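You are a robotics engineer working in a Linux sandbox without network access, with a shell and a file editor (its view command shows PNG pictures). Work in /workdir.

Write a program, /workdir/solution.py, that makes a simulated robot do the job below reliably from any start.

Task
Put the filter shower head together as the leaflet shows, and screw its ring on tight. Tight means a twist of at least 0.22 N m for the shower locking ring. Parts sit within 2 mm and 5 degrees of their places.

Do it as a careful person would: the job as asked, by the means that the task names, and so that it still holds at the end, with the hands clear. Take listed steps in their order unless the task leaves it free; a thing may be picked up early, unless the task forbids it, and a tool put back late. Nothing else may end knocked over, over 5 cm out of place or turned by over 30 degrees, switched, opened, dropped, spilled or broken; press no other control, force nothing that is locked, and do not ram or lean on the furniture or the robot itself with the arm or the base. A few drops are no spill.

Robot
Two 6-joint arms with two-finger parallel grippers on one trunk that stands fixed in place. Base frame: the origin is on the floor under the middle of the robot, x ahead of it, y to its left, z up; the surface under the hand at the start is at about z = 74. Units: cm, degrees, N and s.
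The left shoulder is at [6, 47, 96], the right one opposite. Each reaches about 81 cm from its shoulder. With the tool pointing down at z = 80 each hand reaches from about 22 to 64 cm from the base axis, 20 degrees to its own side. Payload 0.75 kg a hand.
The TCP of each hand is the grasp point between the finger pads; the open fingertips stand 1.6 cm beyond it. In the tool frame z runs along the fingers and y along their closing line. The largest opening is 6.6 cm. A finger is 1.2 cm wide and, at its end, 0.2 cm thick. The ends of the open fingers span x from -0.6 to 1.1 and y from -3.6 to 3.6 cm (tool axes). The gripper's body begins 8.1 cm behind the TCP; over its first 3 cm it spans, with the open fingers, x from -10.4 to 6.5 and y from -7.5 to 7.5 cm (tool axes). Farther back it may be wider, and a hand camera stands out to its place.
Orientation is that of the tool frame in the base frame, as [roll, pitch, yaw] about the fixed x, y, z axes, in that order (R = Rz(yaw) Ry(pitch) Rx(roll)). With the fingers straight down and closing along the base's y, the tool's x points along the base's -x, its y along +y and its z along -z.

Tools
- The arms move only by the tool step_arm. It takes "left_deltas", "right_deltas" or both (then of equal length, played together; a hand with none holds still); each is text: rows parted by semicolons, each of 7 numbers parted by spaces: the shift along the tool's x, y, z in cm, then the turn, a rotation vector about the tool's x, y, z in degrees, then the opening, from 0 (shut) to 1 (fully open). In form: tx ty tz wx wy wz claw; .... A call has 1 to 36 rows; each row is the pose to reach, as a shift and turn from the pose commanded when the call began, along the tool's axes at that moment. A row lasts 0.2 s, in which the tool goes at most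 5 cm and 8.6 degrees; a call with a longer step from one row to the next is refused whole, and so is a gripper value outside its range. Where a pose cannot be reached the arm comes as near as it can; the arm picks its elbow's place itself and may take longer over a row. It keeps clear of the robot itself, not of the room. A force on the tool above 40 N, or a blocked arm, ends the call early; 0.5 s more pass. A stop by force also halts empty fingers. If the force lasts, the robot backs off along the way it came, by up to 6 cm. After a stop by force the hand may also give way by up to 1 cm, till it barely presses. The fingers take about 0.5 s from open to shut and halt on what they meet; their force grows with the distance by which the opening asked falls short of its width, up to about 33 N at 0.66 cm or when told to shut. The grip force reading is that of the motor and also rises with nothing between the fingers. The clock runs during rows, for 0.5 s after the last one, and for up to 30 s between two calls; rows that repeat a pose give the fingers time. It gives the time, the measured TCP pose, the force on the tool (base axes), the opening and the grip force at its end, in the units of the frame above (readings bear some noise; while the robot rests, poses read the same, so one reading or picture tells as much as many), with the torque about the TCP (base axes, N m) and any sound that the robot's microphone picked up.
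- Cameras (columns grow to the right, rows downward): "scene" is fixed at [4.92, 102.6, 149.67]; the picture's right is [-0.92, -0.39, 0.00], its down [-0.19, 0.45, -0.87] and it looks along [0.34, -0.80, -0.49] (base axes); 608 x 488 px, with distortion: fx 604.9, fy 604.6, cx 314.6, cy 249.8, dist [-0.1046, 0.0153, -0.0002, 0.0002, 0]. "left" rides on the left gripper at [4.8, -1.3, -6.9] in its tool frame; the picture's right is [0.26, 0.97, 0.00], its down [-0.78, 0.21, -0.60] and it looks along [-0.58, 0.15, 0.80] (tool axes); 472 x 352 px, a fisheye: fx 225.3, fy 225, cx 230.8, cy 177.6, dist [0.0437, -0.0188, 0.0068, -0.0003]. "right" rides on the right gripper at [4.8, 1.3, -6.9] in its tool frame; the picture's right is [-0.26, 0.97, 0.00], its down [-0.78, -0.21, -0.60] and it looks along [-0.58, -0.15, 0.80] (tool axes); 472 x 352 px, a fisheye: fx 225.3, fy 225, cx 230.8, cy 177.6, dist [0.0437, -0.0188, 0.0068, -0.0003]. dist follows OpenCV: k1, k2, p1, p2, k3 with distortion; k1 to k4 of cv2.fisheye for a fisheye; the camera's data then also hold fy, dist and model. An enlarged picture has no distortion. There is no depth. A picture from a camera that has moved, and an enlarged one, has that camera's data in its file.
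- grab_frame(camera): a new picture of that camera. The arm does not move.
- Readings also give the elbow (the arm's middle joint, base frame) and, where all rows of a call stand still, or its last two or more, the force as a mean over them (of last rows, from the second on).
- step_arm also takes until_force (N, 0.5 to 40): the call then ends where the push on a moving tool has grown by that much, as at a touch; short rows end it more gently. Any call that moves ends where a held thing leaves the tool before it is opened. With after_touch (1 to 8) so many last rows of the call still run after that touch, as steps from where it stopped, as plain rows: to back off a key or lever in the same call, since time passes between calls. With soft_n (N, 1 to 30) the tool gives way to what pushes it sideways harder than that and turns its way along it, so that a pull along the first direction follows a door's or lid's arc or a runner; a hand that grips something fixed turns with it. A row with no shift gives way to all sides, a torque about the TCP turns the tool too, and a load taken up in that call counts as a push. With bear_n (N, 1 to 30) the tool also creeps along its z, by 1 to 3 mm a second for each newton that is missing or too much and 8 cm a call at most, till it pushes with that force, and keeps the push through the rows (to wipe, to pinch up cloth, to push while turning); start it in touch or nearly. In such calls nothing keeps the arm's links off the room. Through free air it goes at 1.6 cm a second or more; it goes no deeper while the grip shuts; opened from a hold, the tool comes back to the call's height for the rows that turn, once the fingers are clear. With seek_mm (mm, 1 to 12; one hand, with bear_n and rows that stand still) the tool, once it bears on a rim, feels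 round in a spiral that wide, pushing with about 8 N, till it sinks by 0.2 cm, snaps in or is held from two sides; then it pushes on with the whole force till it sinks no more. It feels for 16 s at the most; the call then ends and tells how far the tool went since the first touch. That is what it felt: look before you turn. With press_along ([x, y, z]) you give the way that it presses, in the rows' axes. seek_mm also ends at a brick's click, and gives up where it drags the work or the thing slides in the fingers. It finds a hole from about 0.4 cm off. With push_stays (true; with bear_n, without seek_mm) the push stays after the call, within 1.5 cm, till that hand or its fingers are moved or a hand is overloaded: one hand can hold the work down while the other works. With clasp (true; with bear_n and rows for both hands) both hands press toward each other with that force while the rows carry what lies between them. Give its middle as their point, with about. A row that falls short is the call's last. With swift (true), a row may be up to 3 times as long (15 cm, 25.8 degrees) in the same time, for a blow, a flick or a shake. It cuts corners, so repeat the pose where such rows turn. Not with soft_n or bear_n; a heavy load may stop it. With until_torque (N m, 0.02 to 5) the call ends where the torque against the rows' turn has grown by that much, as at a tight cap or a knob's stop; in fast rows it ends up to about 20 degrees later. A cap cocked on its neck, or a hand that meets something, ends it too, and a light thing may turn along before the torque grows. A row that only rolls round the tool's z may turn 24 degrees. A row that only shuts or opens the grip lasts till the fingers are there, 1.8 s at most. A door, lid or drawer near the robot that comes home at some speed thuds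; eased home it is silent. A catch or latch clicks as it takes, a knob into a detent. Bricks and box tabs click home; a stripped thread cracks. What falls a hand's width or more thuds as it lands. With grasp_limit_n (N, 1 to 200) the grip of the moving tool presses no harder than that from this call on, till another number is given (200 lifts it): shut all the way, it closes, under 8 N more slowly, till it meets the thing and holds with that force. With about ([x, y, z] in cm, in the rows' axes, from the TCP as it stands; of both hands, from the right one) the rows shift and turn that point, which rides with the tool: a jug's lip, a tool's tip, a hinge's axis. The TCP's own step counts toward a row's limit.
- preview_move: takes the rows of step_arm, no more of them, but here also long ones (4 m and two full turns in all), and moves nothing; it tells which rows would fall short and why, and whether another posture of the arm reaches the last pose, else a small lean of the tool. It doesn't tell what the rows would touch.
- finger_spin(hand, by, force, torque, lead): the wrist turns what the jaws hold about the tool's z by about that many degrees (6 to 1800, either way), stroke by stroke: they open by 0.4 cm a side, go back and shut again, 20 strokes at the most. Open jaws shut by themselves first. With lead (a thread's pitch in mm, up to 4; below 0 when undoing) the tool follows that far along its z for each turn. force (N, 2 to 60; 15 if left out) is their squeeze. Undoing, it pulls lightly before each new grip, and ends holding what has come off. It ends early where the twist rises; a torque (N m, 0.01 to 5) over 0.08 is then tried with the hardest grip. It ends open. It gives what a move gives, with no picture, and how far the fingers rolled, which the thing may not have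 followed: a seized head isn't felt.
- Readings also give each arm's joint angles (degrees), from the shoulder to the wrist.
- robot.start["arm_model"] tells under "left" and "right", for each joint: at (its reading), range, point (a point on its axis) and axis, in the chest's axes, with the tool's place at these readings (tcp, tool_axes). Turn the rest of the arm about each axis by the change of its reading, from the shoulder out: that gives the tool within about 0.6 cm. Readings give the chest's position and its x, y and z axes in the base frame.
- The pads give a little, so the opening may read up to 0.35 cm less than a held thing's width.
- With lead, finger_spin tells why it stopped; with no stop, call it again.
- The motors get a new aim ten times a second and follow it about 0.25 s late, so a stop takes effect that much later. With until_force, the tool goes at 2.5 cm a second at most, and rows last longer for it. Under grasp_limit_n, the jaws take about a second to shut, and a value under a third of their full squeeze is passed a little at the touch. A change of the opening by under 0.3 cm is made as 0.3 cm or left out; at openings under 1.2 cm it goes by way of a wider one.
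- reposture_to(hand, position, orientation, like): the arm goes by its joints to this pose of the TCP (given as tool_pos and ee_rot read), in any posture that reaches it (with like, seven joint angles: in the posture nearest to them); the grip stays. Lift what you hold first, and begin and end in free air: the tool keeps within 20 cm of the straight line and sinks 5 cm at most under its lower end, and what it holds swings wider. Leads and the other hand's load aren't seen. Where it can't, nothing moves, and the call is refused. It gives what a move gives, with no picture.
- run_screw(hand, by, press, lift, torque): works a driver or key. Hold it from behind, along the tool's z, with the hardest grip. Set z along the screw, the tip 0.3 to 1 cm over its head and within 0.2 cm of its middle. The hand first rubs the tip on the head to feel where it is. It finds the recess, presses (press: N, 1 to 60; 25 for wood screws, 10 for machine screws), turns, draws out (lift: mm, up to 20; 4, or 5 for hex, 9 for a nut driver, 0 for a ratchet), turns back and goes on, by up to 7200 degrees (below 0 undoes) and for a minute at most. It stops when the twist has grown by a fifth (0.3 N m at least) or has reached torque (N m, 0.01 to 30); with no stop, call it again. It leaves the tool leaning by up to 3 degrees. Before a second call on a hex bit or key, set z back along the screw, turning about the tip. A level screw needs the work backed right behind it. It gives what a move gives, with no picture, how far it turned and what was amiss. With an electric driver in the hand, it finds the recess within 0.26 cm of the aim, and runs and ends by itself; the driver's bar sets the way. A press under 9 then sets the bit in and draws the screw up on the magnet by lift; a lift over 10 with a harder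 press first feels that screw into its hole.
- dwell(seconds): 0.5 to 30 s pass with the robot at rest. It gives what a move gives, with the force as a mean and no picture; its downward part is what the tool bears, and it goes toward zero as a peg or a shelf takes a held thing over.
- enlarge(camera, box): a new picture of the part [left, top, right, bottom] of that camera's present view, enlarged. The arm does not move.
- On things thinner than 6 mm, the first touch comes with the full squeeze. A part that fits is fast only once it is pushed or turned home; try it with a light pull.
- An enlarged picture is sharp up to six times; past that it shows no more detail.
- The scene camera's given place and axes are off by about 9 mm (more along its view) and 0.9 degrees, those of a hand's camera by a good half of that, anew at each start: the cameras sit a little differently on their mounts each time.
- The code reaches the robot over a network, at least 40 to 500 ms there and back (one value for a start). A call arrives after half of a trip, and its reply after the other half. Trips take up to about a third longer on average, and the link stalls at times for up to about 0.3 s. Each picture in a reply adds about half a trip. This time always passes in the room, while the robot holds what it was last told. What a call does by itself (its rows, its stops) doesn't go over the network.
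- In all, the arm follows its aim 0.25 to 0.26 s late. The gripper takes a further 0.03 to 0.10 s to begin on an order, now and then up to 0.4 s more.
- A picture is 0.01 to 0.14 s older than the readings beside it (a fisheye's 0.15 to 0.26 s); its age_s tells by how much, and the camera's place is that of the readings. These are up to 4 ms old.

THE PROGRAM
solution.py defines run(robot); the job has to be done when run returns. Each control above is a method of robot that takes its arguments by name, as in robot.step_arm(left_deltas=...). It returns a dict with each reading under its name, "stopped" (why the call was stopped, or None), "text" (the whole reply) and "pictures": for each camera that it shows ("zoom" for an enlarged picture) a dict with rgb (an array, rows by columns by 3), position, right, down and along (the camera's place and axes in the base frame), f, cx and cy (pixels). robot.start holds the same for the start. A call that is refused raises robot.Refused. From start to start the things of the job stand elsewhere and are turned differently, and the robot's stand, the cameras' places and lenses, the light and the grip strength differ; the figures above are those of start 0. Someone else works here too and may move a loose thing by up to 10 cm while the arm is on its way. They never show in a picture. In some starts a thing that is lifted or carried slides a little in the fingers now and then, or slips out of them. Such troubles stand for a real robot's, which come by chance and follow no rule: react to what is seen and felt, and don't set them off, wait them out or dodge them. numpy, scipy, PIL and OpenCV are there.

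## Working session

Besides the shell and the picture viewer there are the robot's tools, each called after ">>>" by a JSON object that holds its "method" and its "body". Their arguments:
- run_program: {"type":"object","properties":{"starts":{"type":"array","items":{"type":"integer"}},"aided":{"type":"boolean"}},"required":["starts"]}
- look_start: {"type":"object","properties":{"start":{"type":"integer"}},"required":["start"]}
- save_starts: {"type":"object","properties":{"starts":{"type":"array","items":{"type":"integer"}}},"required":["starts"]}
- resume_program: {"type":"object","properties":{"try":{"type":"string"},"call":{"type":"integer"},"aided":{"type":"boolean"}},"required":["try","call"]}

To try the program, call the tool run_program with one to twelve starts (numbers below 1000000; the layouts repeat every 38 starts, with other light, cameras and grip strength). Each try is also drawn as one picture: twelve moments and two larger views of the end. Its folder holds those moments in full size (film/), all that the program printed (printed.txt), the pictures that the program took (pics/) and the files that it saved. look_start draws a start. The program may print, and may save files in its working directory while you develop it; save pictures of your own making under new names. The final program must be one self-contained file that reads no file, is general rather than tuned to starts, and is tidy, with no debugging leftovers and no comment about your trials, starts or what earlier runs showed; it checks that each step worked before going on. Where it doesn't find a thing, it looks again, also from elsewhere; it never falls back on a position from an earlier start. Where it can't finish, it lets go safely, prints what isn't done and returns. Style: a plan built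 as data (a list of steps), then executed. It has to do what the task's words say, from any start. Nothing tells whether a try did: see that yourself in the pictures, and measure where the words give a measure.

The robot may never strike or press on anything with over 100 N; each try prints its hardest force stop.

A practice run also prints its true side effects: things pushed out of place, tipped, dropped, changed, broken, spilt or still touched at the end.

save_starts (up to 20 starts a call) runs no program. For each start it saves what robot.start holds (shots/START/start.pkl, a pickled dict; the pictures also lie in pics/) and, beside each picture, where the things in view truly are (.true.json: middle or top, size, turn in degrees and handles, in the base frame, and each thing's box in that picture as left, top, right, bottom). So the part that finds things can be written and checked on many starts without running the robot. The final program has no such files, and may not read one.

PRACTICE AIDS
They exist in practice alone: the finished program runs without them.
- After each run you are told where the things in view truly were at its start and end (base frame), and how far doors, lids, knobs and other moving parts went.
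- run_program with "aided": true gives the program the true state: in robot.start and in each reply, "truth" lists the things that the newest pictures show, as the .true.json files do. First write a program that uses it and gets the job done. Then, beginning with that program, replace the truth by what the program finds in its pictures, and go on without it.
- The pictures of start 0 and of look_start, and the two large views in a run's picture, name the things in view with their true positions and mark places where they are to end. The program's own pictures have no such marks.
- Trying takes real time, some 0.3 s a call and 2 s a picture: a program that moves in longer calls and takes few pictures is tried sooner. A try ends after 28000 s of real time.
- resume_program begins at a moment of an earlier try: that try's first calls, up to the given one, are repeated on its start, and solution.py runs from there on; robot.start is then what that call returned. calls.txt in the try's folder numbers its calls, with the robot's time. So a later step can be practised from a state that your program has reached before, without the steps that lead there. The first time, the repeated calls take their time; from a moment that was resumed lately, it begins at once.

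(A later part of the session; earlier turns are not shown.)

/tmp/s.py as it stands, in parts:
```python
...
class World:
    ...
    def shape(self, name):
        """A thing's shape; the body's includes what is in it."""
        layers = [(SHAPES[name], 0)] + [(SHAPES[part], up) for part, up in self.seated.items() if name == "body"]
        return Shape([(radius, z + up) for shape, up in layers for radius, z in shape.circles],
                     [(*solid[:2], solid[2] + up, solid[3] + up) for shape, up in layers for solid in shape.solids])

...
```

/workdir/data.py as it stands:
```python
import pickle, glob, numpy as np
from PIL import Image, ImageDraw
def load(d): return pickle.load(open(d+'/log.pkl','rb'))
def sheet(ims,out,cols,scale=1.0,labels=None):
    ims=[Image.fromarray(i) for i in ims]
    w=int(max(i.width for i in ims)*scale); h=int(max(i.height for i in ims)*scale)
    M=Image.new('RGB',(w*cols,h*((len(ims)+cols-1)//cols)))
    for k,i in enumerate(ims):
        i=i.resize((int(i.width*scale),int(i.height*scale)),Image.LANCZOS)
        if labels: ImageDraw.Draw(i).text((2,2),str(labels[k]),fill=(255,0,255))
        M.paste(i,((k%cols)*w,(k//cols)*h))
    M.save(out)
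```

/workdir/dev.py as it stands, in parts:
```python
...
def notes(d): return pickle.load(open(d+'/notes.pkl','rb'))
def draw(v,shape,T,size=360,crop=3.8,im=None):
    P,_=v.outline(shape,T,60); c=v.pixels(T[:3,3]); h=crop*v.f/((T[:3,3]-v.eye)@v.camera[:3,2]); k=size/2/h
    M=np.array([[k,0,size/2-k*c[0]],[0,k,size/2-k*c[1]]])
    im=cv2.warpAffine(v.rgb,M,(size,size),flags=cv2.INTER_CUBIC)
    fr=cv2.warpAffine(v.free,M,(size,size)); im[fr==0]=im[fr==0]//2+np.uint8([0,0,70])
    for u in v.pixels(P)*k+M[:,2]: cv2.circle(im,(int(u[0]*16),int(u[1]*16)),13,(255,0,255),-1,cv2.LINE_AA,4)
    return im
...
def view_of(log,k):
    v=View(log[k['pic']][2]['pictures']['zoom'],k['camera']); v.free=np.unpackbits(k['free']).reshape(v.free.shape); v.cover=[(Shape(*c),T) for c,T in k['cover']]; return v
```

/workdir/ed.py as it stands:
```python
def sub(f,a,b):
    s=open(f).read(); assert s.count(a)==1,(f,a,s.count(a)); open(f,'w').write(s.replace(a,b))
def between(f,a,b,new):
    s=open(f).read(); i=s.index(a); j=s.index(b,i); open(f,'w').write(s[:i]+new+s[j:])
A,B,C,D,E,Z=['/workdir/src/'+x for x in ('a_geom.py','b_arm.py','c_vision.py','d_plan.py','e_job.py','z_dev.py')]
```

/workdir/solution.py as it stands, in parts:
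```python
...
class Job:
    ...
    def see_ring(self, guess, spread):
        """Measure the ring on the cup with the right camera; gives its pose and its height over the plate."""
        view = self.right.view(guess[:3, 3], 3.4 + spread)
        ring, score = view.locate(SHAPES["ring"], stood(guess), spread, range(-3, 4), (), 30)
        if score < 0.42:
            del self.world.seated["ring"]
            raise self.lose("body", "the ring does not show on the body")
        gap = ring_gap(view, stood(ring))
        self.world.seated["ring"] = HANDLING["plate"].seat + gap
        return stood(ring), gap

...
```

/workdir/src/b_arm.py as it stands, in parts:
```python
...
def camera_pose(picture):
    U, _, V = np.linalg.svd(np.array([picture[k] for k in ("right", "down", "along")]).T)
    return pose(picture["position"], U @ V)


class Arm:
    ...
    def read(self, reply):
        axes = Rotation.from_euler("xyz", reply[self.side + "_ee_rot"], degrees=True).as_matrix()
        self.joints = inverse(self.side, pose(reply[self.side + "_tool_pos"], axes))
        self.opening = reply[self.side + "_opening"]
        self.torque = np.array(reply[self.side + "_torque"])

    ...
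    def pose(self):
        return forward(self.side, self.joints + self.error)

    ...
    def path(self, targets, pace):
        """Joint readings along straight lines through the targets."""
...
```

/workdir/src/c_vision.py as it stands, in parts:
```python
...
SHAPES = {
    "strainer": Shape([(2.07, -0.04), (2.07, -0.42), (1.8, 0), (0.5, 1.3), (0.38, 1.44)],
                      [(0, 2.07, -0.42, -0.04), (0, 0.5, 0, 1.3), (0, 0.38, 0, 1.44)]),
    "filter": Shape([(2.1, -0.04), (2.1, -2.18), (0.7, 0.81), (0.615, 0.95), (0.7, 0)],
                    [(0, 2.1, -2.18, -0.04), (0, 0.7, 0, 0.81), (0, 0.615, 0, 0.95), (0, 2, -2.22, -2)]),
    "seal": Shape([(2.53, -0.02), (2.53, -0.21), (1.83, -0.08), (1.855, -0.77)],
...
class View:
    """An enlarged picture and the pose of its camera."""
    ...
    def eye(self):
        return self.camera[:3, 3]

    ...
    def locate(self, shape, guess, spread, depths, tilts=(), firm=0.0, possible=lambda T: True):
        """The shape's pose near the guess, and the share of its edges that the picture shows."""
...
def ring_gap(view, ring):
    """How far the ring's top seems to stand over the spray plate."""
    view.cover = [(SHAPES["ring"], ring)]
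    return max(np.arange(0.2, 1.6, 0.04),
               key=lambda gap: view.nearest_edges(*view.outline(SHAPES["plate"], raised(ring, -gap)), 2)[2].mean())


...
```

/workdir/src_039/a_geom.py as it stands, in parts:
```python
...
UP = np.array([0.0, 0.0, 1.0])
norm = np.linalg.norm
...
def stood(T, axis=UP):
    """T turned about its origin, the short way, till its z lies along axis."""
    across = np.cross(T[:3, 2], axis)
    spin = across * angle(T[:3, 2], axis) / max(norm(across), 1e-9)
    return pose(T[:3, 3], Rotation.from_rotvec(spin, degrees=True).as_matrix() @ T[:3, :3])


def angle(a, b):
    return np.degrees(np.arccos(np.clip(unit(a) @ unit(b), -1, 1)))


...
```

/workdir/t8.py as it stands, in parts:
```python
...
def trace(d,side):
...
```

View /workdir/runs/044_start37/film.png

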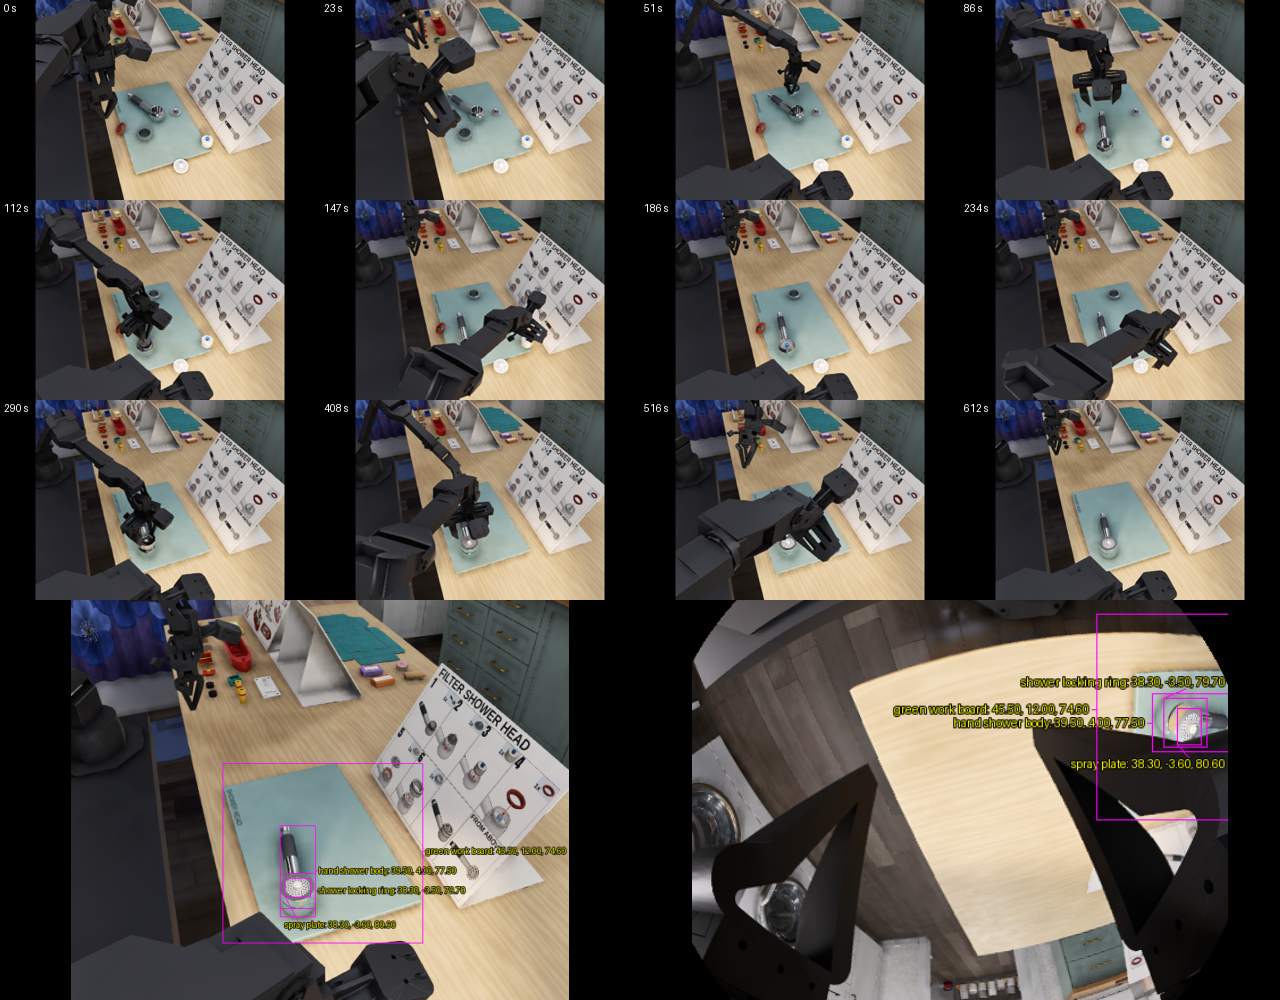

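```bash
cd /workdir; cat cs.py cs2.py; ls runs/044_start37 | head; ls runs/044_start37/pics | wc -l; tail -130 runs/044_start37/calls.txt | cut -c1-150 | awk 'NR%1==0' | head -130
```

```text
import sys,glob,cv2,numpy as np
fs=sorted(glob.glob(f'runs/{sys.argv[1]}/pics/*_zoom.png'))[int(sys.argv[2]) if len(sys.argv)>2 else 0:]
n=8; S=190; ims=[]
for f in fs:
    im=cv2.resize(cv2.imread(f),(S,S),interpolation=cv2.INTER_AREA); cv2.putText(im,f.split('/')[-1][:3],(3,14),0,.5,(255,0,255),1); ims.append(im)
ims+=[ims[0]*0]*(-len(ims)%n)
cv2.imwrite('pics/cs.png',np.vstack([np.hstack(ims[i:i+n]) for i in range(0,len(ims),n)]))
import sys,glob,cv2,numpy as np
run=sys.argv[1]; n=int(sys.argv[3]) if len(sys.argv)>3 else 4; S=1500//n; ims=[]
for k in sys.argv[2].split(','):
    f=f'runs/{run}/pics/{int(k):03d}_zoom.png'
    im=cv2.resize(cv2.imread(f),(S,S),interpolation=cv2.INTER_AREA); cv2.putText(im,k,(3,14),0,.5,(255,0,255),1); ims.append(im)
ims+=[ims[0]*0]*(-len(ims)%n)
cv2.imwrite('pics/cs.png',np.vstack([np.hstack(ims[i:i+n]) for i in range(0,len(ims),n)]))
calls.txt
film
film.png
pics
printed.txt
solution.py
254
225 404.9 s step_arm
226 406.3 s step_arm
227 407.6 s step_arm
228 415.6 s step_arm
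229 417.5 s step_arm
230 417.8 s enlarge
231 419.3 s step_arm
232 421.5 s step_arm
233 423.0 s step_arm
234 424.4 s step_arm
235 432.4 s step_arm
236 434.8 s step_arm
237 436.1 s step_arm
238 437.5 s step_arm
239 445.5 s step_arm
240 447.5 s step_arm
241 447.7 s enlarge
242 449.3 s step_arm
243 451.2 s step_arm
244 452.8 s step_arm
245 454.2 s step_arm
246 461.5 s step_arm
247 461.8 s enlarge
248 463.3 s step_arm
249 464.6 s step_arm
250 466.0 s step_arm
251 467.3 s step_arm
252 468.7 s step_arm
253 470.2 s step_arm
254 473.1 s step_arm
255 473.4 s enlarge
256 473.9 s enlarge
257 474.8 s enlarge
258 475.8 s enlarge
259 476.7 s enlarge
260 477.6 s enlarge
261 478.7 s enlarge
262 479.7 s enlarge
263 480.8 s enlarge
264 481.8 s enlarge
265 482.7 s enlarge
266 483.7 s enlarge
267 484.3 s enlarge
268 489.1 s step_arm
269 489.4 s enlarge
270 489.9 s enlarge
271 490.8 s enlarge
272 491.9 s enlarge
273 492.8 s enlarge
274 493.8 s enlarge
275 494.8 s enlarge
276 495.7 s enlarge
277 496.7 s enlarge
278 499.4 s step_arm
279 499.6 s enlarge
280 500.2 s enlarge
281 501.2 s enlarge
282 502.1 s enlarge
283 505.2 s step_arm
284 505.4 s enlarge
285 506.0 s enlarge
286 506.9 s enlarge
287 507.8 s enlarge
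288 508.8 s enlarge
289 509.8 s enlarge
290 510.8 s enlarge
291 513.8 s step_arm
292 514.1 s enlarge
293 514.7 s enlarge
294 515.7 s enlarge
295 516.5 s enlarge
296 517.4 s enlarge
297 518.3 s enlarge
298 519.2 s enlarge
299 520.1 s enlarge
300 520.9 s enlarge
301 521.5 s enlarge
302 522.4 s enlarge
303 525.2 s step_arm
304 525.5 s enlarge
305 526.0 s enlarge
306 527.0 s enlarge
307 528.1 s enlarge
308 529.2 s enlarge
309 530.1 s enlarge
310 531.0 s enlarge
311 533.7 s step_arm
312 534.0 s enlarge
313 534.5 s enlarge
314 535.5 s enlarge
315 538.1 s step_arm
316 538.3 s enlarge
317 538.9 s enlarge
318 542.1 s step_arm
319 545.1 s step_arm
320 545.3 s enlarge
321 547.6 s step_arm
322 547.8 s enlarge
323 551.8 s step_arm
324 555.1 s step_arm
325 555.4 s enlarge
326 555.9 s enlarge
327 560.5 s step_arm
328 560.8 s enlarge
329 562.4 s step_arm
330 564.4 s step_arm
331 565.9 s step_arm
332 573.9 s step_arm
333 577.4 s step_arm
334 577.7 s enlarge
335 579.2 s step_arm
336 581.2 s step_arm
337 582.5 s step_arm
338 584.0 s step_arm
339 585.4 s step_arm
340 586.6 s step_arm
341 586.9 s enlarge
342 588.4 s step_arm
343 589.8 s step_arm
344 591.1 s step_arm
345 592.5 s step_arm
346 593.8 s step_arm
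347 595.5 s step_arm
348 596.9 s step_arm
349 598.2 s step_arm
350 599.8 s step_arm
351 601.1 s step_arm
352 602.7 s step_arm
353 608.6 s step_arm
354 612.2 s step_arm
```

```bash
cd /workdir && python3 cs2.py 044_start37 230,241,247,320,322,328,334,341 4; ls runs/044_start37/pics | tail -5; cat runs/044_start37/pics/247_zoom.json
```

```text
373_zoom.png
380_zoom.json
380_zoom.png
387_zoom.json
387_zoom.png[ WARN:0@0.018] global loadsave.cpp:275 findDecoder imread_('runs/044_start37/pics/241_zoom.png'): can't open/read file: check file path/integrity
Traceback (most recent call last):
  File "/workdir/cs2.py", line 5, in <module>
    im=cv2.resize(cv2.imread(f),(S,S),interpolation=cv2.INTER_AREA); cv2.putText(im,k,(3,14),0,.5,(255,0,255),1); ims.append(im)
cv2.error: OpenCV(4.12.0) /io/opencv/modules/imgproc/src/resize.cpp:4208: error: (-215:Assertion failed) !ssize.empty() in function 'resize'

cat: runs/044_start37/pics/247_zoom.json: No such file or directory
```

View /workdir/pics/cs.png

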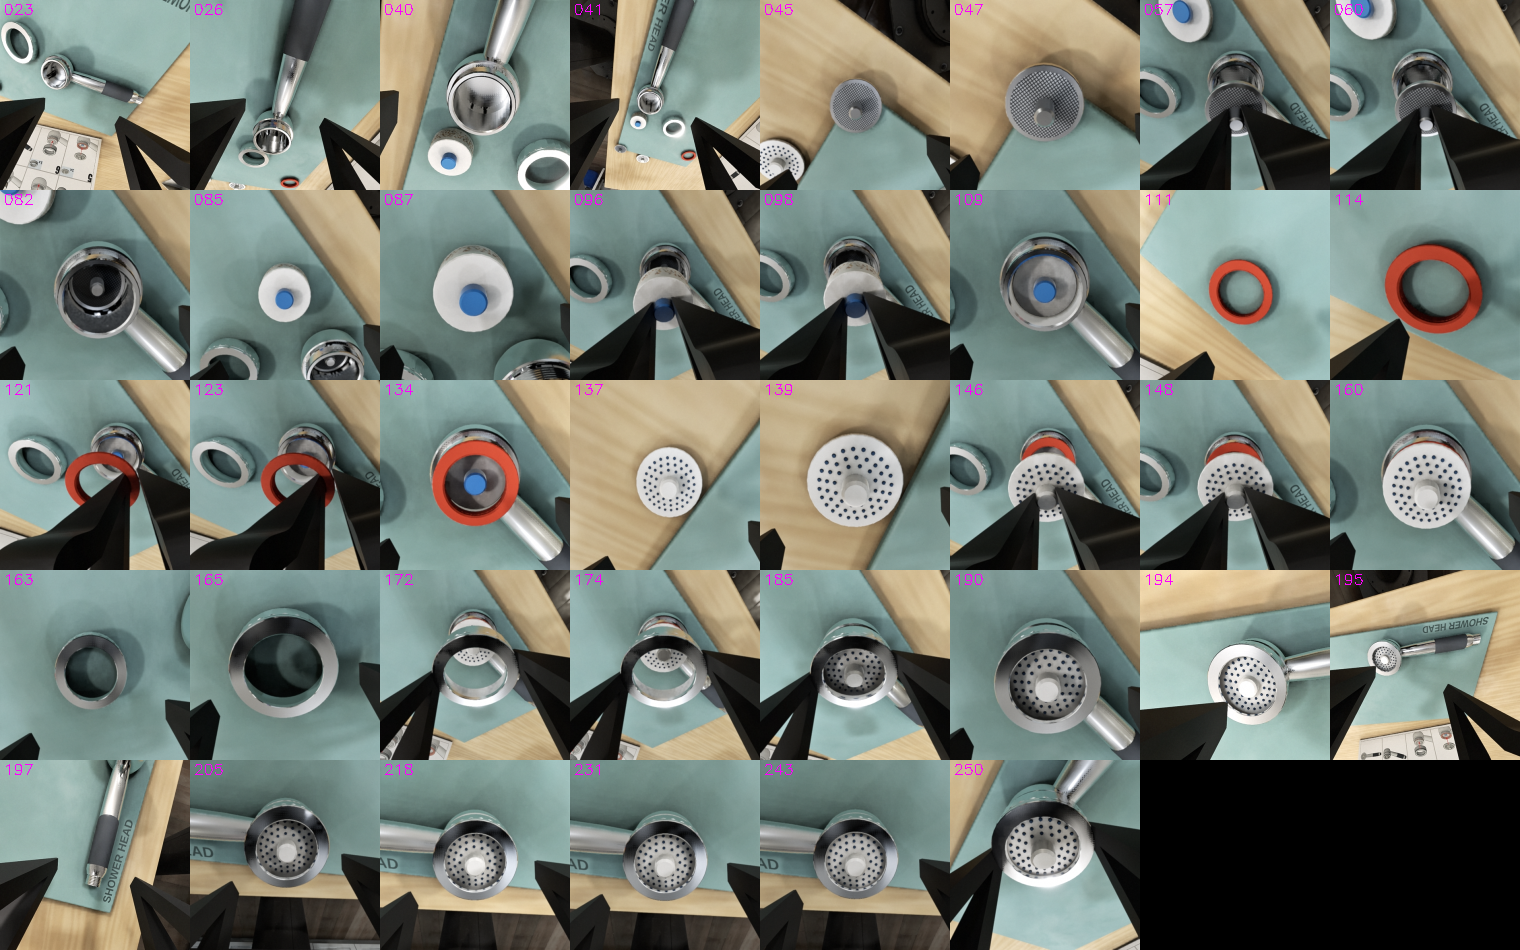

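```bash
cd /workdir && ls runs/044_start37/pics | grep zoom.png | cut -c1-3 | tr '\n' ' '; echo; grep enlarge runs/044_start37/calls.txt | cut -d' ' -f1 | tr '\n' ' '
```

```text
002 005 007 010 012 013 014 015 017 018 019 020 022 023 025 026 030 033 043 050 051 054 068 070 072 075 084 086 102 106 108 118 120 133 137 139 147 150 161 165 167 174 176 185 188 190 197 199 206 210 212 222 228 230 231 233 243 258 270 282 289 297 298 299 300 301 302 303 304 305 306 307 308 309 312 313 314 315 316 317 318 319 320 322 323 324 325 327 328 329 330 331 332 333 335 336 337 339 340 341 342 343 344 345 346 348 349 350 351 352 353 354 356 357 358 360 361 365 367 370 371 373 380 387 
2 4 6 8 10 11 12 13 14 15 16 17 18 19 21 22 25 27 35 41 42 44 55 56 58 60 67 69 82 85 87 95 97 108 111 113 120 122 132 135 137 143 145 153 156 158 164 166 172 176 178 187 192 194 195 197 206 219 230 241 247 255 256 257 258 259 260 261 262 263 264 265 266 267 269 270 271 272 273 274 275 276 277 279 280 281 282 284 285 286 287 288 289 290 292 293 294 295 296 297 298 299 300 301 302 304 305 306 307 308 309 310 312 313 314 316 317 320 322 325 326 328 334 341 
```

```bash
cd /workdir && python3 cs2.py 044_start37 206,222,228,243,258,270,282,289,365,367,373,380,387 5
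```

```text
(no output)
```

View /workdir/pics/cs.png

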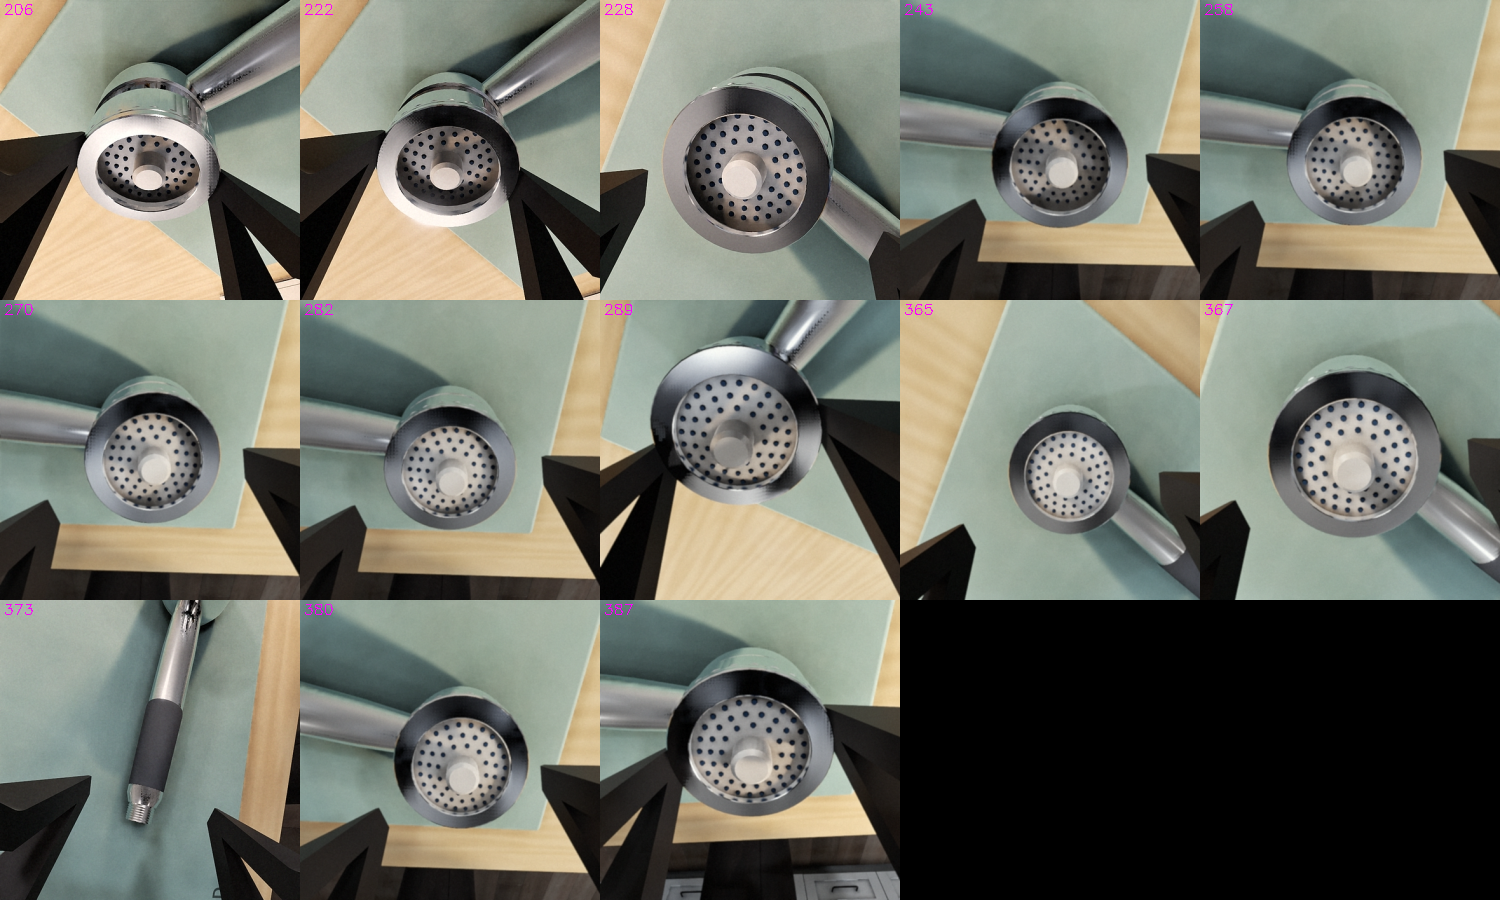

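```bash
cd /workdir && cat runs/044_start37/pics/289_zoom.json; echo; cat > t55.py <<'E'
from dev import *
import json,sys
from PIL import Image
def pic(run,k):
    j=json.load(open(f'runs/{run}/pics/{k:03d}_zoom.json')); j['rgb']=np.array(Image.open(f'runs/{run}/pics/{k:03d}_zoom.png').convert('RGB')); return j
ims=[];lab=[]
for k in (282,289,380,387):
    p=pic('044_start37',k); v=View(p,camera_pose(p))
    dark=cv2.morphologyEx((v.lab[...,0]<12).astype(np.uint8),cv2.MORPH_OPEN,np.ones((25,25),np.uint8))
    T,s=v.locate(SHAPES['ring'],pose((38.3,-3.5,80.7)),3,range(-3,4),(),30)
    T2,s2=v.locate(SHAPES['ring'],pose((38.3,-3.5,80.7)),3,range(-3,4),(10,),0)
    print(k,s,T[:3,3],np.degrees(T[:2,2]),'|',s2,T2[:3,3],np.degrees(T2[:2,2]),v.eye)
    ims+= [draw(v,SHAPES['ring'],T),draw(v,SHAPES['ring'],T2)]; lab+=['%.2f'%s,'%.2f'%s2]
sheet(ims,'pics/m.png',4,1,lab)
E
python3 t55.py
```

```text
{"position": [36.22, 0.31, 87.78], "right": [0.8856, 0.4643, -0.0143], "down": [0.3814, -0.7091, 0.593], "along": [0.2652, -0.5306, -0.805], "f": 373.0, "cx": 227.9, "cy": 273.3, "age_s": 0.215}
282 0.5672385195743306 [38.69 -3.85 80.61] [-0.43 -0.16] | 0.6472773905930513 [38.69 -3.87 80.65] [-1.75 -1.83] [43.74 -3.87 92.43]
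289 0.4660565251950714 [37.71 -3.39 80.58] [-0.43  0.09] | 0.6909292995551828 [37.64 -3.38 80.56] [-4.19  0.47] [36.22  0.31 87.78]
380 0.7029321854090406 [38.56 -3.65 80.45] [ 0.19 -0.02] | 0.7203874177441745 [38.56 -3.65 80.42] [ 1.1  -0.19] [42.58 -3.38 90.6 ]
387 0.6786356622934813 [38.79 -3.68 80.43] [0.04 0.21] | 0.6891073935772167 [38.79 -3.67 80.44] [-0.05  0.79] [43.39 -4.15 88.02]
```

View /workdir/pics/m.png

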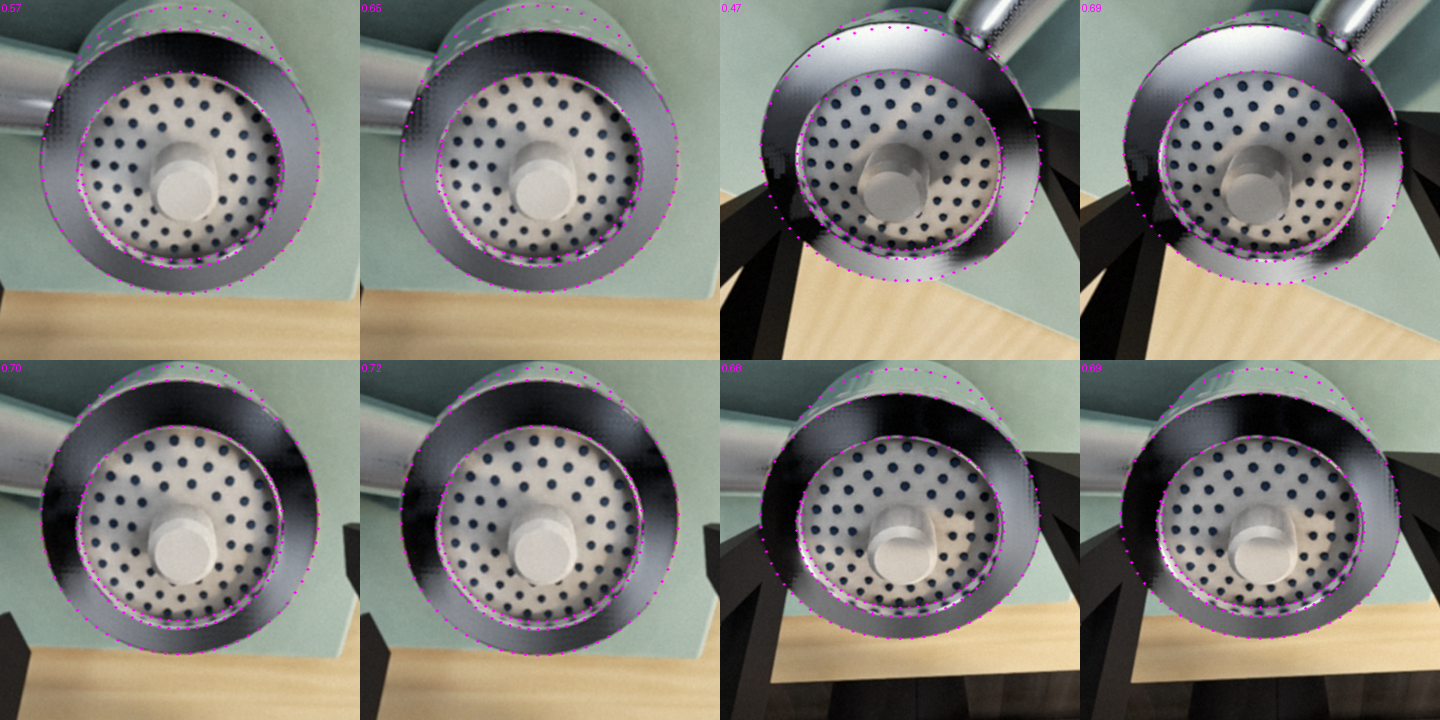

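```bash
cd /workdir && cat > t56.py <<'E'
from dev import *
import os,re,sys
from multiprocessing import Pool
def job(d):
    try: st,log=load(d); N=notes(d); tr=open(d+'/trace.txt').read().splitlines()
    except Exception as e: return []
    idx=[int(l.split()[0]) for l in tr if ' RING ' in l]; out=[]
    for j,kind,k in N:
        if kind=='fit' and k['name']=='ring' and j in idx and k['pic']==j and 'shape' in k:
            t={x['name'].split()[-1]:x for x in log[j][2].get('truth',[])}
            if 'ring' not in t or 'plate' not in t: continue
            gap=t['ring']['foot_top_z'][1]-(t['plate']['foot_top_z'][1]-1.1)
            row=[gap,log[j-1][2].get('right_opening',0)]
            for firm in (30,3,0.5,0):
                v=view_of(log,k); v.cover=[]
                T,s=v.locate(SHAPES['ring'],stood(k['guess']),2,range(-3,4),(),firm)
                row+=[s,ring_gap(v,stood(T) if firm==30 else T),angle(T[:3,2],UP),norm(T[:3,3]-k['T'][:3,3])]
            out.append((d,j,row))
    return out
ds=sorted(d for d in glob.glob('runs/0[2-4]*') if os.path.exists(d+'/notes.pkl'))
with Pool(os.cpu_count()) as p: R=sum(p.map(job,ds),[])
pickle.dump(R,open('gaps.pkl','wb')); A=np.array([r for _,_,r in R]); print(len(A))
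for m,name in ((A[:,1]>6.3,'open'),(A[:,1]<=6.3,'held')):
    for i,firm in enumerate((30,3,.5,0)):
        s,g,t,mv=A[m,2+4*i:6+4*i].T; e=g-A[m,0]
        print(name,m.sum(),firm,'score',np.percentile(s,[0,5,50]),'gap err',np.percentile(e,[0,5,50,95,100]),'tilt',np.percentile(t,[50,95,100]),'moved',np.percentile(mv,[50,95,100]))
E
nproc; time python3 t56.py
```

```text
2
15
open 12 30 score [0.69 0.7  0.73] gap err [-0.2  -0.19 -0.11 -0.04 -0.04] tilt [0.07 0.18 0.22] moved [0. 0. 0.]
open 12 3 score [0.64 0.66 0.73] gap err [-0.2  -0.17 -0.08 -0.01  0.02] tilt [0.34 0.68 0.86] moved [0.01 0.04 0.05]
open 12 0.5 score [0.63 0.63 0.72] gap err [-0.16 -0.14 -0.07 -0.01  0.02] tilt [0.57 1.19 1.38] moved [0.01 0.07 0.07]
open 12 0 score [0.63 0.63 0.72] gap err [-0.12 -0.12 -0.06  0.08  0.16] tilt [0.6  1.34 1.47] moved [0.01 0.08 0.08]
held 3 30 score [0.69 0.69 0.71] gap err [-0.02 -0.01  0.06  0.06  0.06] tilt [0.2  0.24 0.25] moved [0. 0. 0.]
held 3 3 score [0.69 0.7  0.71] gap err [-0.02 -0.01  0.06  0.1   0.1 ] tilt [0.47 0.6  0.62] moved [0.01 0.01 0.01]
held 3 0.5 score [0.7  0.7  0.72] gap err [-0.02 -0.01  0.06  0.1   0.1 ] tilt [0.52 0.71 0.73] moved [0.01 0.02 0.02]
held 3 0 score [0.7  0.7  0.72] gap err [-0.02 -0.01  0.06  0.1   0.1 ] tilt [0.54 0.72 0.74] moved [0.01 0.02 0.02]
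real	0m5.220s
user	0m6.827s
sys	0m0.702s
```

```bash
cd /workdir && ls runs/*/notes.pkl | wc -l; grep -c " RING " runs/*/trace.txt | grep -v ":0" | tr '\n' ' '; echo; grep -h " RING " runs/03*/trace.txt | head -5; du -sh runs; df -h /workdir | tail -1
```

```text
100
runs/019_start2/trace.txt:5 runs/020_start18/trace.txt:5 runs/020_start3/trace.txt:5 runs/020_start7/trace.txt:5 runs/021_start0/trace.txt:5 runs/021_start13/trace.txt:5 runs/021_start5/trace.txt:5 runs/022_start11/trace.txt:5 runs/022_start14/trace.txt:5 runs/022_start15/trace.txt:5 runs/022_start17/trace.txt:5 runs/023_start1/trace.txt:5 runs/023_start10/trace.txt:5 runs/023_start16/trace.txt:5 runs/023_start4/trace.txt:5 runs/023_start6/trace.txt:5 runs/023_start8/trace.txt:5 runs/023_start9/trace.txt:5 runs/024_start12/trace.txt:5 runs/024_start19/trace.txt:5 runs/024_start2/trace.txt:5 runs/024_start38/trace.txt:5 runs/024_start41/trace.txt:5 runs/024_start45/trace.txt:5 runs/024_start51/trace.txt:5 runs/024_start56/trace.txt:5 runs/025_start40/trace.txt:2 runs/025_start44/trace.txt:7 runs/025_start48/trace.txt:3 runs/025_start57/trace.txt:1 runs/027_start39/trace.txt:5 runs/027_start54/trace.txt:5 runs/028_start42/trace.txt:5 runs/028_start46/trace.txt:5 runs/028_start49/trace.txt:5 runs/028_start52/trace.txt:5 runs/030_start21/trace.txt:5 runs/030_start53/trace.txt:5 runs/030_start59/trace.txt:5 runs/030_start79/trace.txt:5 runs/034_start106/trace.txt:5 runs/034_start30/trace.txt:5 runs/034_start47/trace.txt:5 runs/040_start108/trace.txt:5 runs/040_start33/trace.txt:5 
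221  363.2 RING [42.96 -5.35 81.08] 0.88 in hand [ 0.21 -0.47  4.  ] bo[41.7, 1.6]/0/79.8/-79 ri[43.1, -5.8]/0/81.3/-78
232  392.0 RING [43.06 -5.37 80.92] 0.72 in hand [0.13 0.24 5.16] bo[41.7, 1.6]/0/79.8/-79 ri[43.2, -5.9]/0/81.2/-2
243  420.9 RING [42.98 -5.44 80.77] 0.56 in hand [-0.11  0.23  5.21] bo[41.7, 1.5]/0/79.8/-79 ri[43.2, -5.9]/0/81.0/74
254  450.0 RING [43.01 -5.48 80.63] 0.4 in hand [0.05 0.07 4.99] bo[41.7, 1.5]/0/79.8/-79 ri[43.2, -5.9]/0/80.9/149
261  465.1 RING [42.87 -5.46 80.47] 0.32 in hand [-0.04 -0.01 -0.07] bo[41.7, 1.5]/0/79.8/-79 ri[43.2, -5.9]/0/80.7/-80
2.0G	runs
/dev/vda        252G  3.8G   78G   5% /
```

```bash
cd /workdir && ls runs/*/log.pkl | tr '\n' ' '; cat data.py; python3 - <<'E'
from dev import *
N=notes('runs/030_start21'); k=[k for j,kind,k in N if kind=='fit'][-1]; print(k.keys(),k['pic'])
E
ls runs/030_start21 runs/030_start21/pics | head -20
```

```text
runs/003_start2/log.pkl runs/004_start10/log.pkl runs/004_start7/log.pkl runs/004_start8/log.pkl runs/005_start0/log.pkl runs/005_start12/log.pkl runs/005_start16/log.pkl runs/005_start19/log.pkl runs/005_start2/log.pkl runs/005_start3/log.pkl runs/005_start5/log.pkl runs/005_start9/log.pkl runs/006_start15/log.pkl runs/006_start3/log.pkl runs/006_start4/log.pkl runs/006_start5/log.pkl runs/007_start1/log.pkl runs/007_start10/log.pkl runs/007_start17/log.pkl runs/007_start6/log.pkl runs/009_start11/log.pkl runs/009_start2/log.pkl runs/009_start40/log.pkl runs/009_start5/log.pkl runs/010_start2/log.pkl runs/010_start5/log.pkl runs/011_start0/log.pkl runs/011_start13/log.pkl runs/011_start14/log.pkl runs/011_start17/log.pkl runs/011_start18/log.pkl runs/011_start3/log.pkl runs/011_start4/log.pkl runs/011_start8/log.pkl runs/012_start116/log.pkl runs/012_start2/log.pkl runs/012_start40/log.pkl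 runs/012_start78/log.pkl runs/013_start0/log.pkl runs/013_start18/log.pkl runs/013_start2/log.pkl runs/013_start5/log.pkl runs/014_start5/log.pkl runs/016_start5/log.pkl runs/017_start5/log.pkl runs/018_start5/log.pkl runs/020_start5/log.pkl runs/024_start2/log.pkl runs/027_start52/log.pkl runs/036_start68/log.pkl runs/037_start106/log.pkl runs/038_start68/log.pkl runs/040_start108/log.pkl runs/040_start33/log.pkl runs/040_start97/log.pkl runs/041_start97/log.pkl runs/042_start33/log.pkl runs/043_start33/log.pkl import pickle, glob, numpy as np
from PIL import Image, ImageDraw
def load(d): return pickle.load(open(d+'/log.pkl','rb'))
def sheet(ims,out,cols,scale=1.0,labels=None):
    ims=[Image.fromarray(i) for i in ims]
    w=int(max(i.width for i in ims)*scale); h=int(max(i.height for i in ims)*scale)
    M=Image.new('RGB',(w*cols,h*((len(ims)+cols-1)//cols)))
    for k,i in enumerate(ims):
        i=i.resize((int(i.width*scale),int(i.height*scale)),Image.LANCZOS)
        if labels: ImageDraw.Draw(i).text((2,2),str(labels[k]),fill=(255,0,255))
        M.paste(i,((k%cols)*w,(k//cols)*h))
    M.save(out)
dict_keys(['name', 'shape', 'T', 'q', 'camera', 'guess', 'free', 'cover', 'pic', 'tool']) 261
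runs/030_start21:
calls.txt
film.png
notes.pkl
printed.txt
solution.py
states.pkl
trace.txtls: cannot access 'runs/030_start21/pics': No such file or directory
```

```bash
cd /workdir && cat > t57.py <<'E'
from dev import *
import json,os
from PIL import Image
def pic(f):
    j=json.load(open(f[:-3]+'json')); j['rgb']=np.array(Image.open(f).convert('RGB')); return j
for d in sorted(glob.glob('runs/0[2-4]*')):
    fs=sorted(glob.glob(d+'/pics/*_zoom.png'))
    if not fs or os.path.exists(d+'/notes.pkl'): continue
    for f in fs[-1:]+([d+'/pics/289_zoom.png'] if d.endswith('044_start37') else []):
        p=pic(f); v=View(p,camera_pose(p)); ray=v.camera[:3,:3]@np.r_[(np.array(p['rgb'].shape[1::-1])/2-v.middle)/v.f,1]
        g=pose(v.eye+ray*(80.6-v.eye[2])/ray[2]); row=[]
        for firm in (30,3,1,0):
            v.cover=[]; T,s=v.locate(SHAPES['ring'],g,2,range(-3,4),(),firm)
            row.append('%.2f gap %.2f tilt %.1f'%(s,ring_gap(v,stood(T) if firm==30 else T),angle(T[:3,2],UP)))
        print(d[5:],f[-12:-9],' | '.join(row))
E
python3 t57.py
```

```text
039_start32 304 0.49 gap 0.48 tilt 0.7 | 0.67 gap 0.36 tilt 3.1 | 0.71 gap 0.36 tilt 3.5 | 0.71 gap 0.36 tilt 3.7
039_start33 472 0.66 gap 0.36 tilt 0.2 | 0.68 gap 0.40 tilt 0.9 | 0.68 gap 0.40 tilt 1.0 | 0.68 gap 0.40 tilt 1.0
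039_start34 250 0.56 gap 0.36 tilt 0.6 | 0.64 gap 0.32 tilt 1.9 | 0.65 gap 0.32 tilt 2.2 | 0.65 gap 0.32 tilt 2.4
044_start35 279 0.41 gap 0.72 tilt 0.2 | 0.51 gap 0.20 tilt 2.5 | 0.55 gap 0.20 tilt 3.7 | 0.57 gap 0.20 tilt 4.3
044_start36 261 0.66 gap 0.40 tilt 0.2 | 0.67 gap 0.36 tilt 0.5 | 0.67 gap 0.36 tilt 0.6 | 0.67 gap 0.36 tilt 0.6
044_start37 387 0.68 gap 0.28 tilt 0.2 | 0.65 gap 0.28 tilt 0.8 | 0.64 gap 0.32 tilt 1.3 | 0.63 gap 0.32 tilt 1.6
044_start37 289 0.47 gap 0.36 tilt 0.4 | 0.67 gap 0.24 tilt 3.3 | 0.69 gap 0.24 tilt 3.9 | 0.69 gap 0.24 tilt 4.2
```

```bash
cd /workdir && rm -rf src_044 && cp -r src src_044 && python3 - <<'E'
from ed import *
sub(E,'''range(-3, 4), (), 30)''','''range(-3, 4), (), 1)''')
sub(E,'''        gap = ring_gap(view, stood(ring))
''','''        gap = ring_gap(view, ring)
''')
E
cat src/[a-y]_*.py > solution.py; awk 'length>120' solution.py; python3 -c "import solution"
```

```text
(no output)
```

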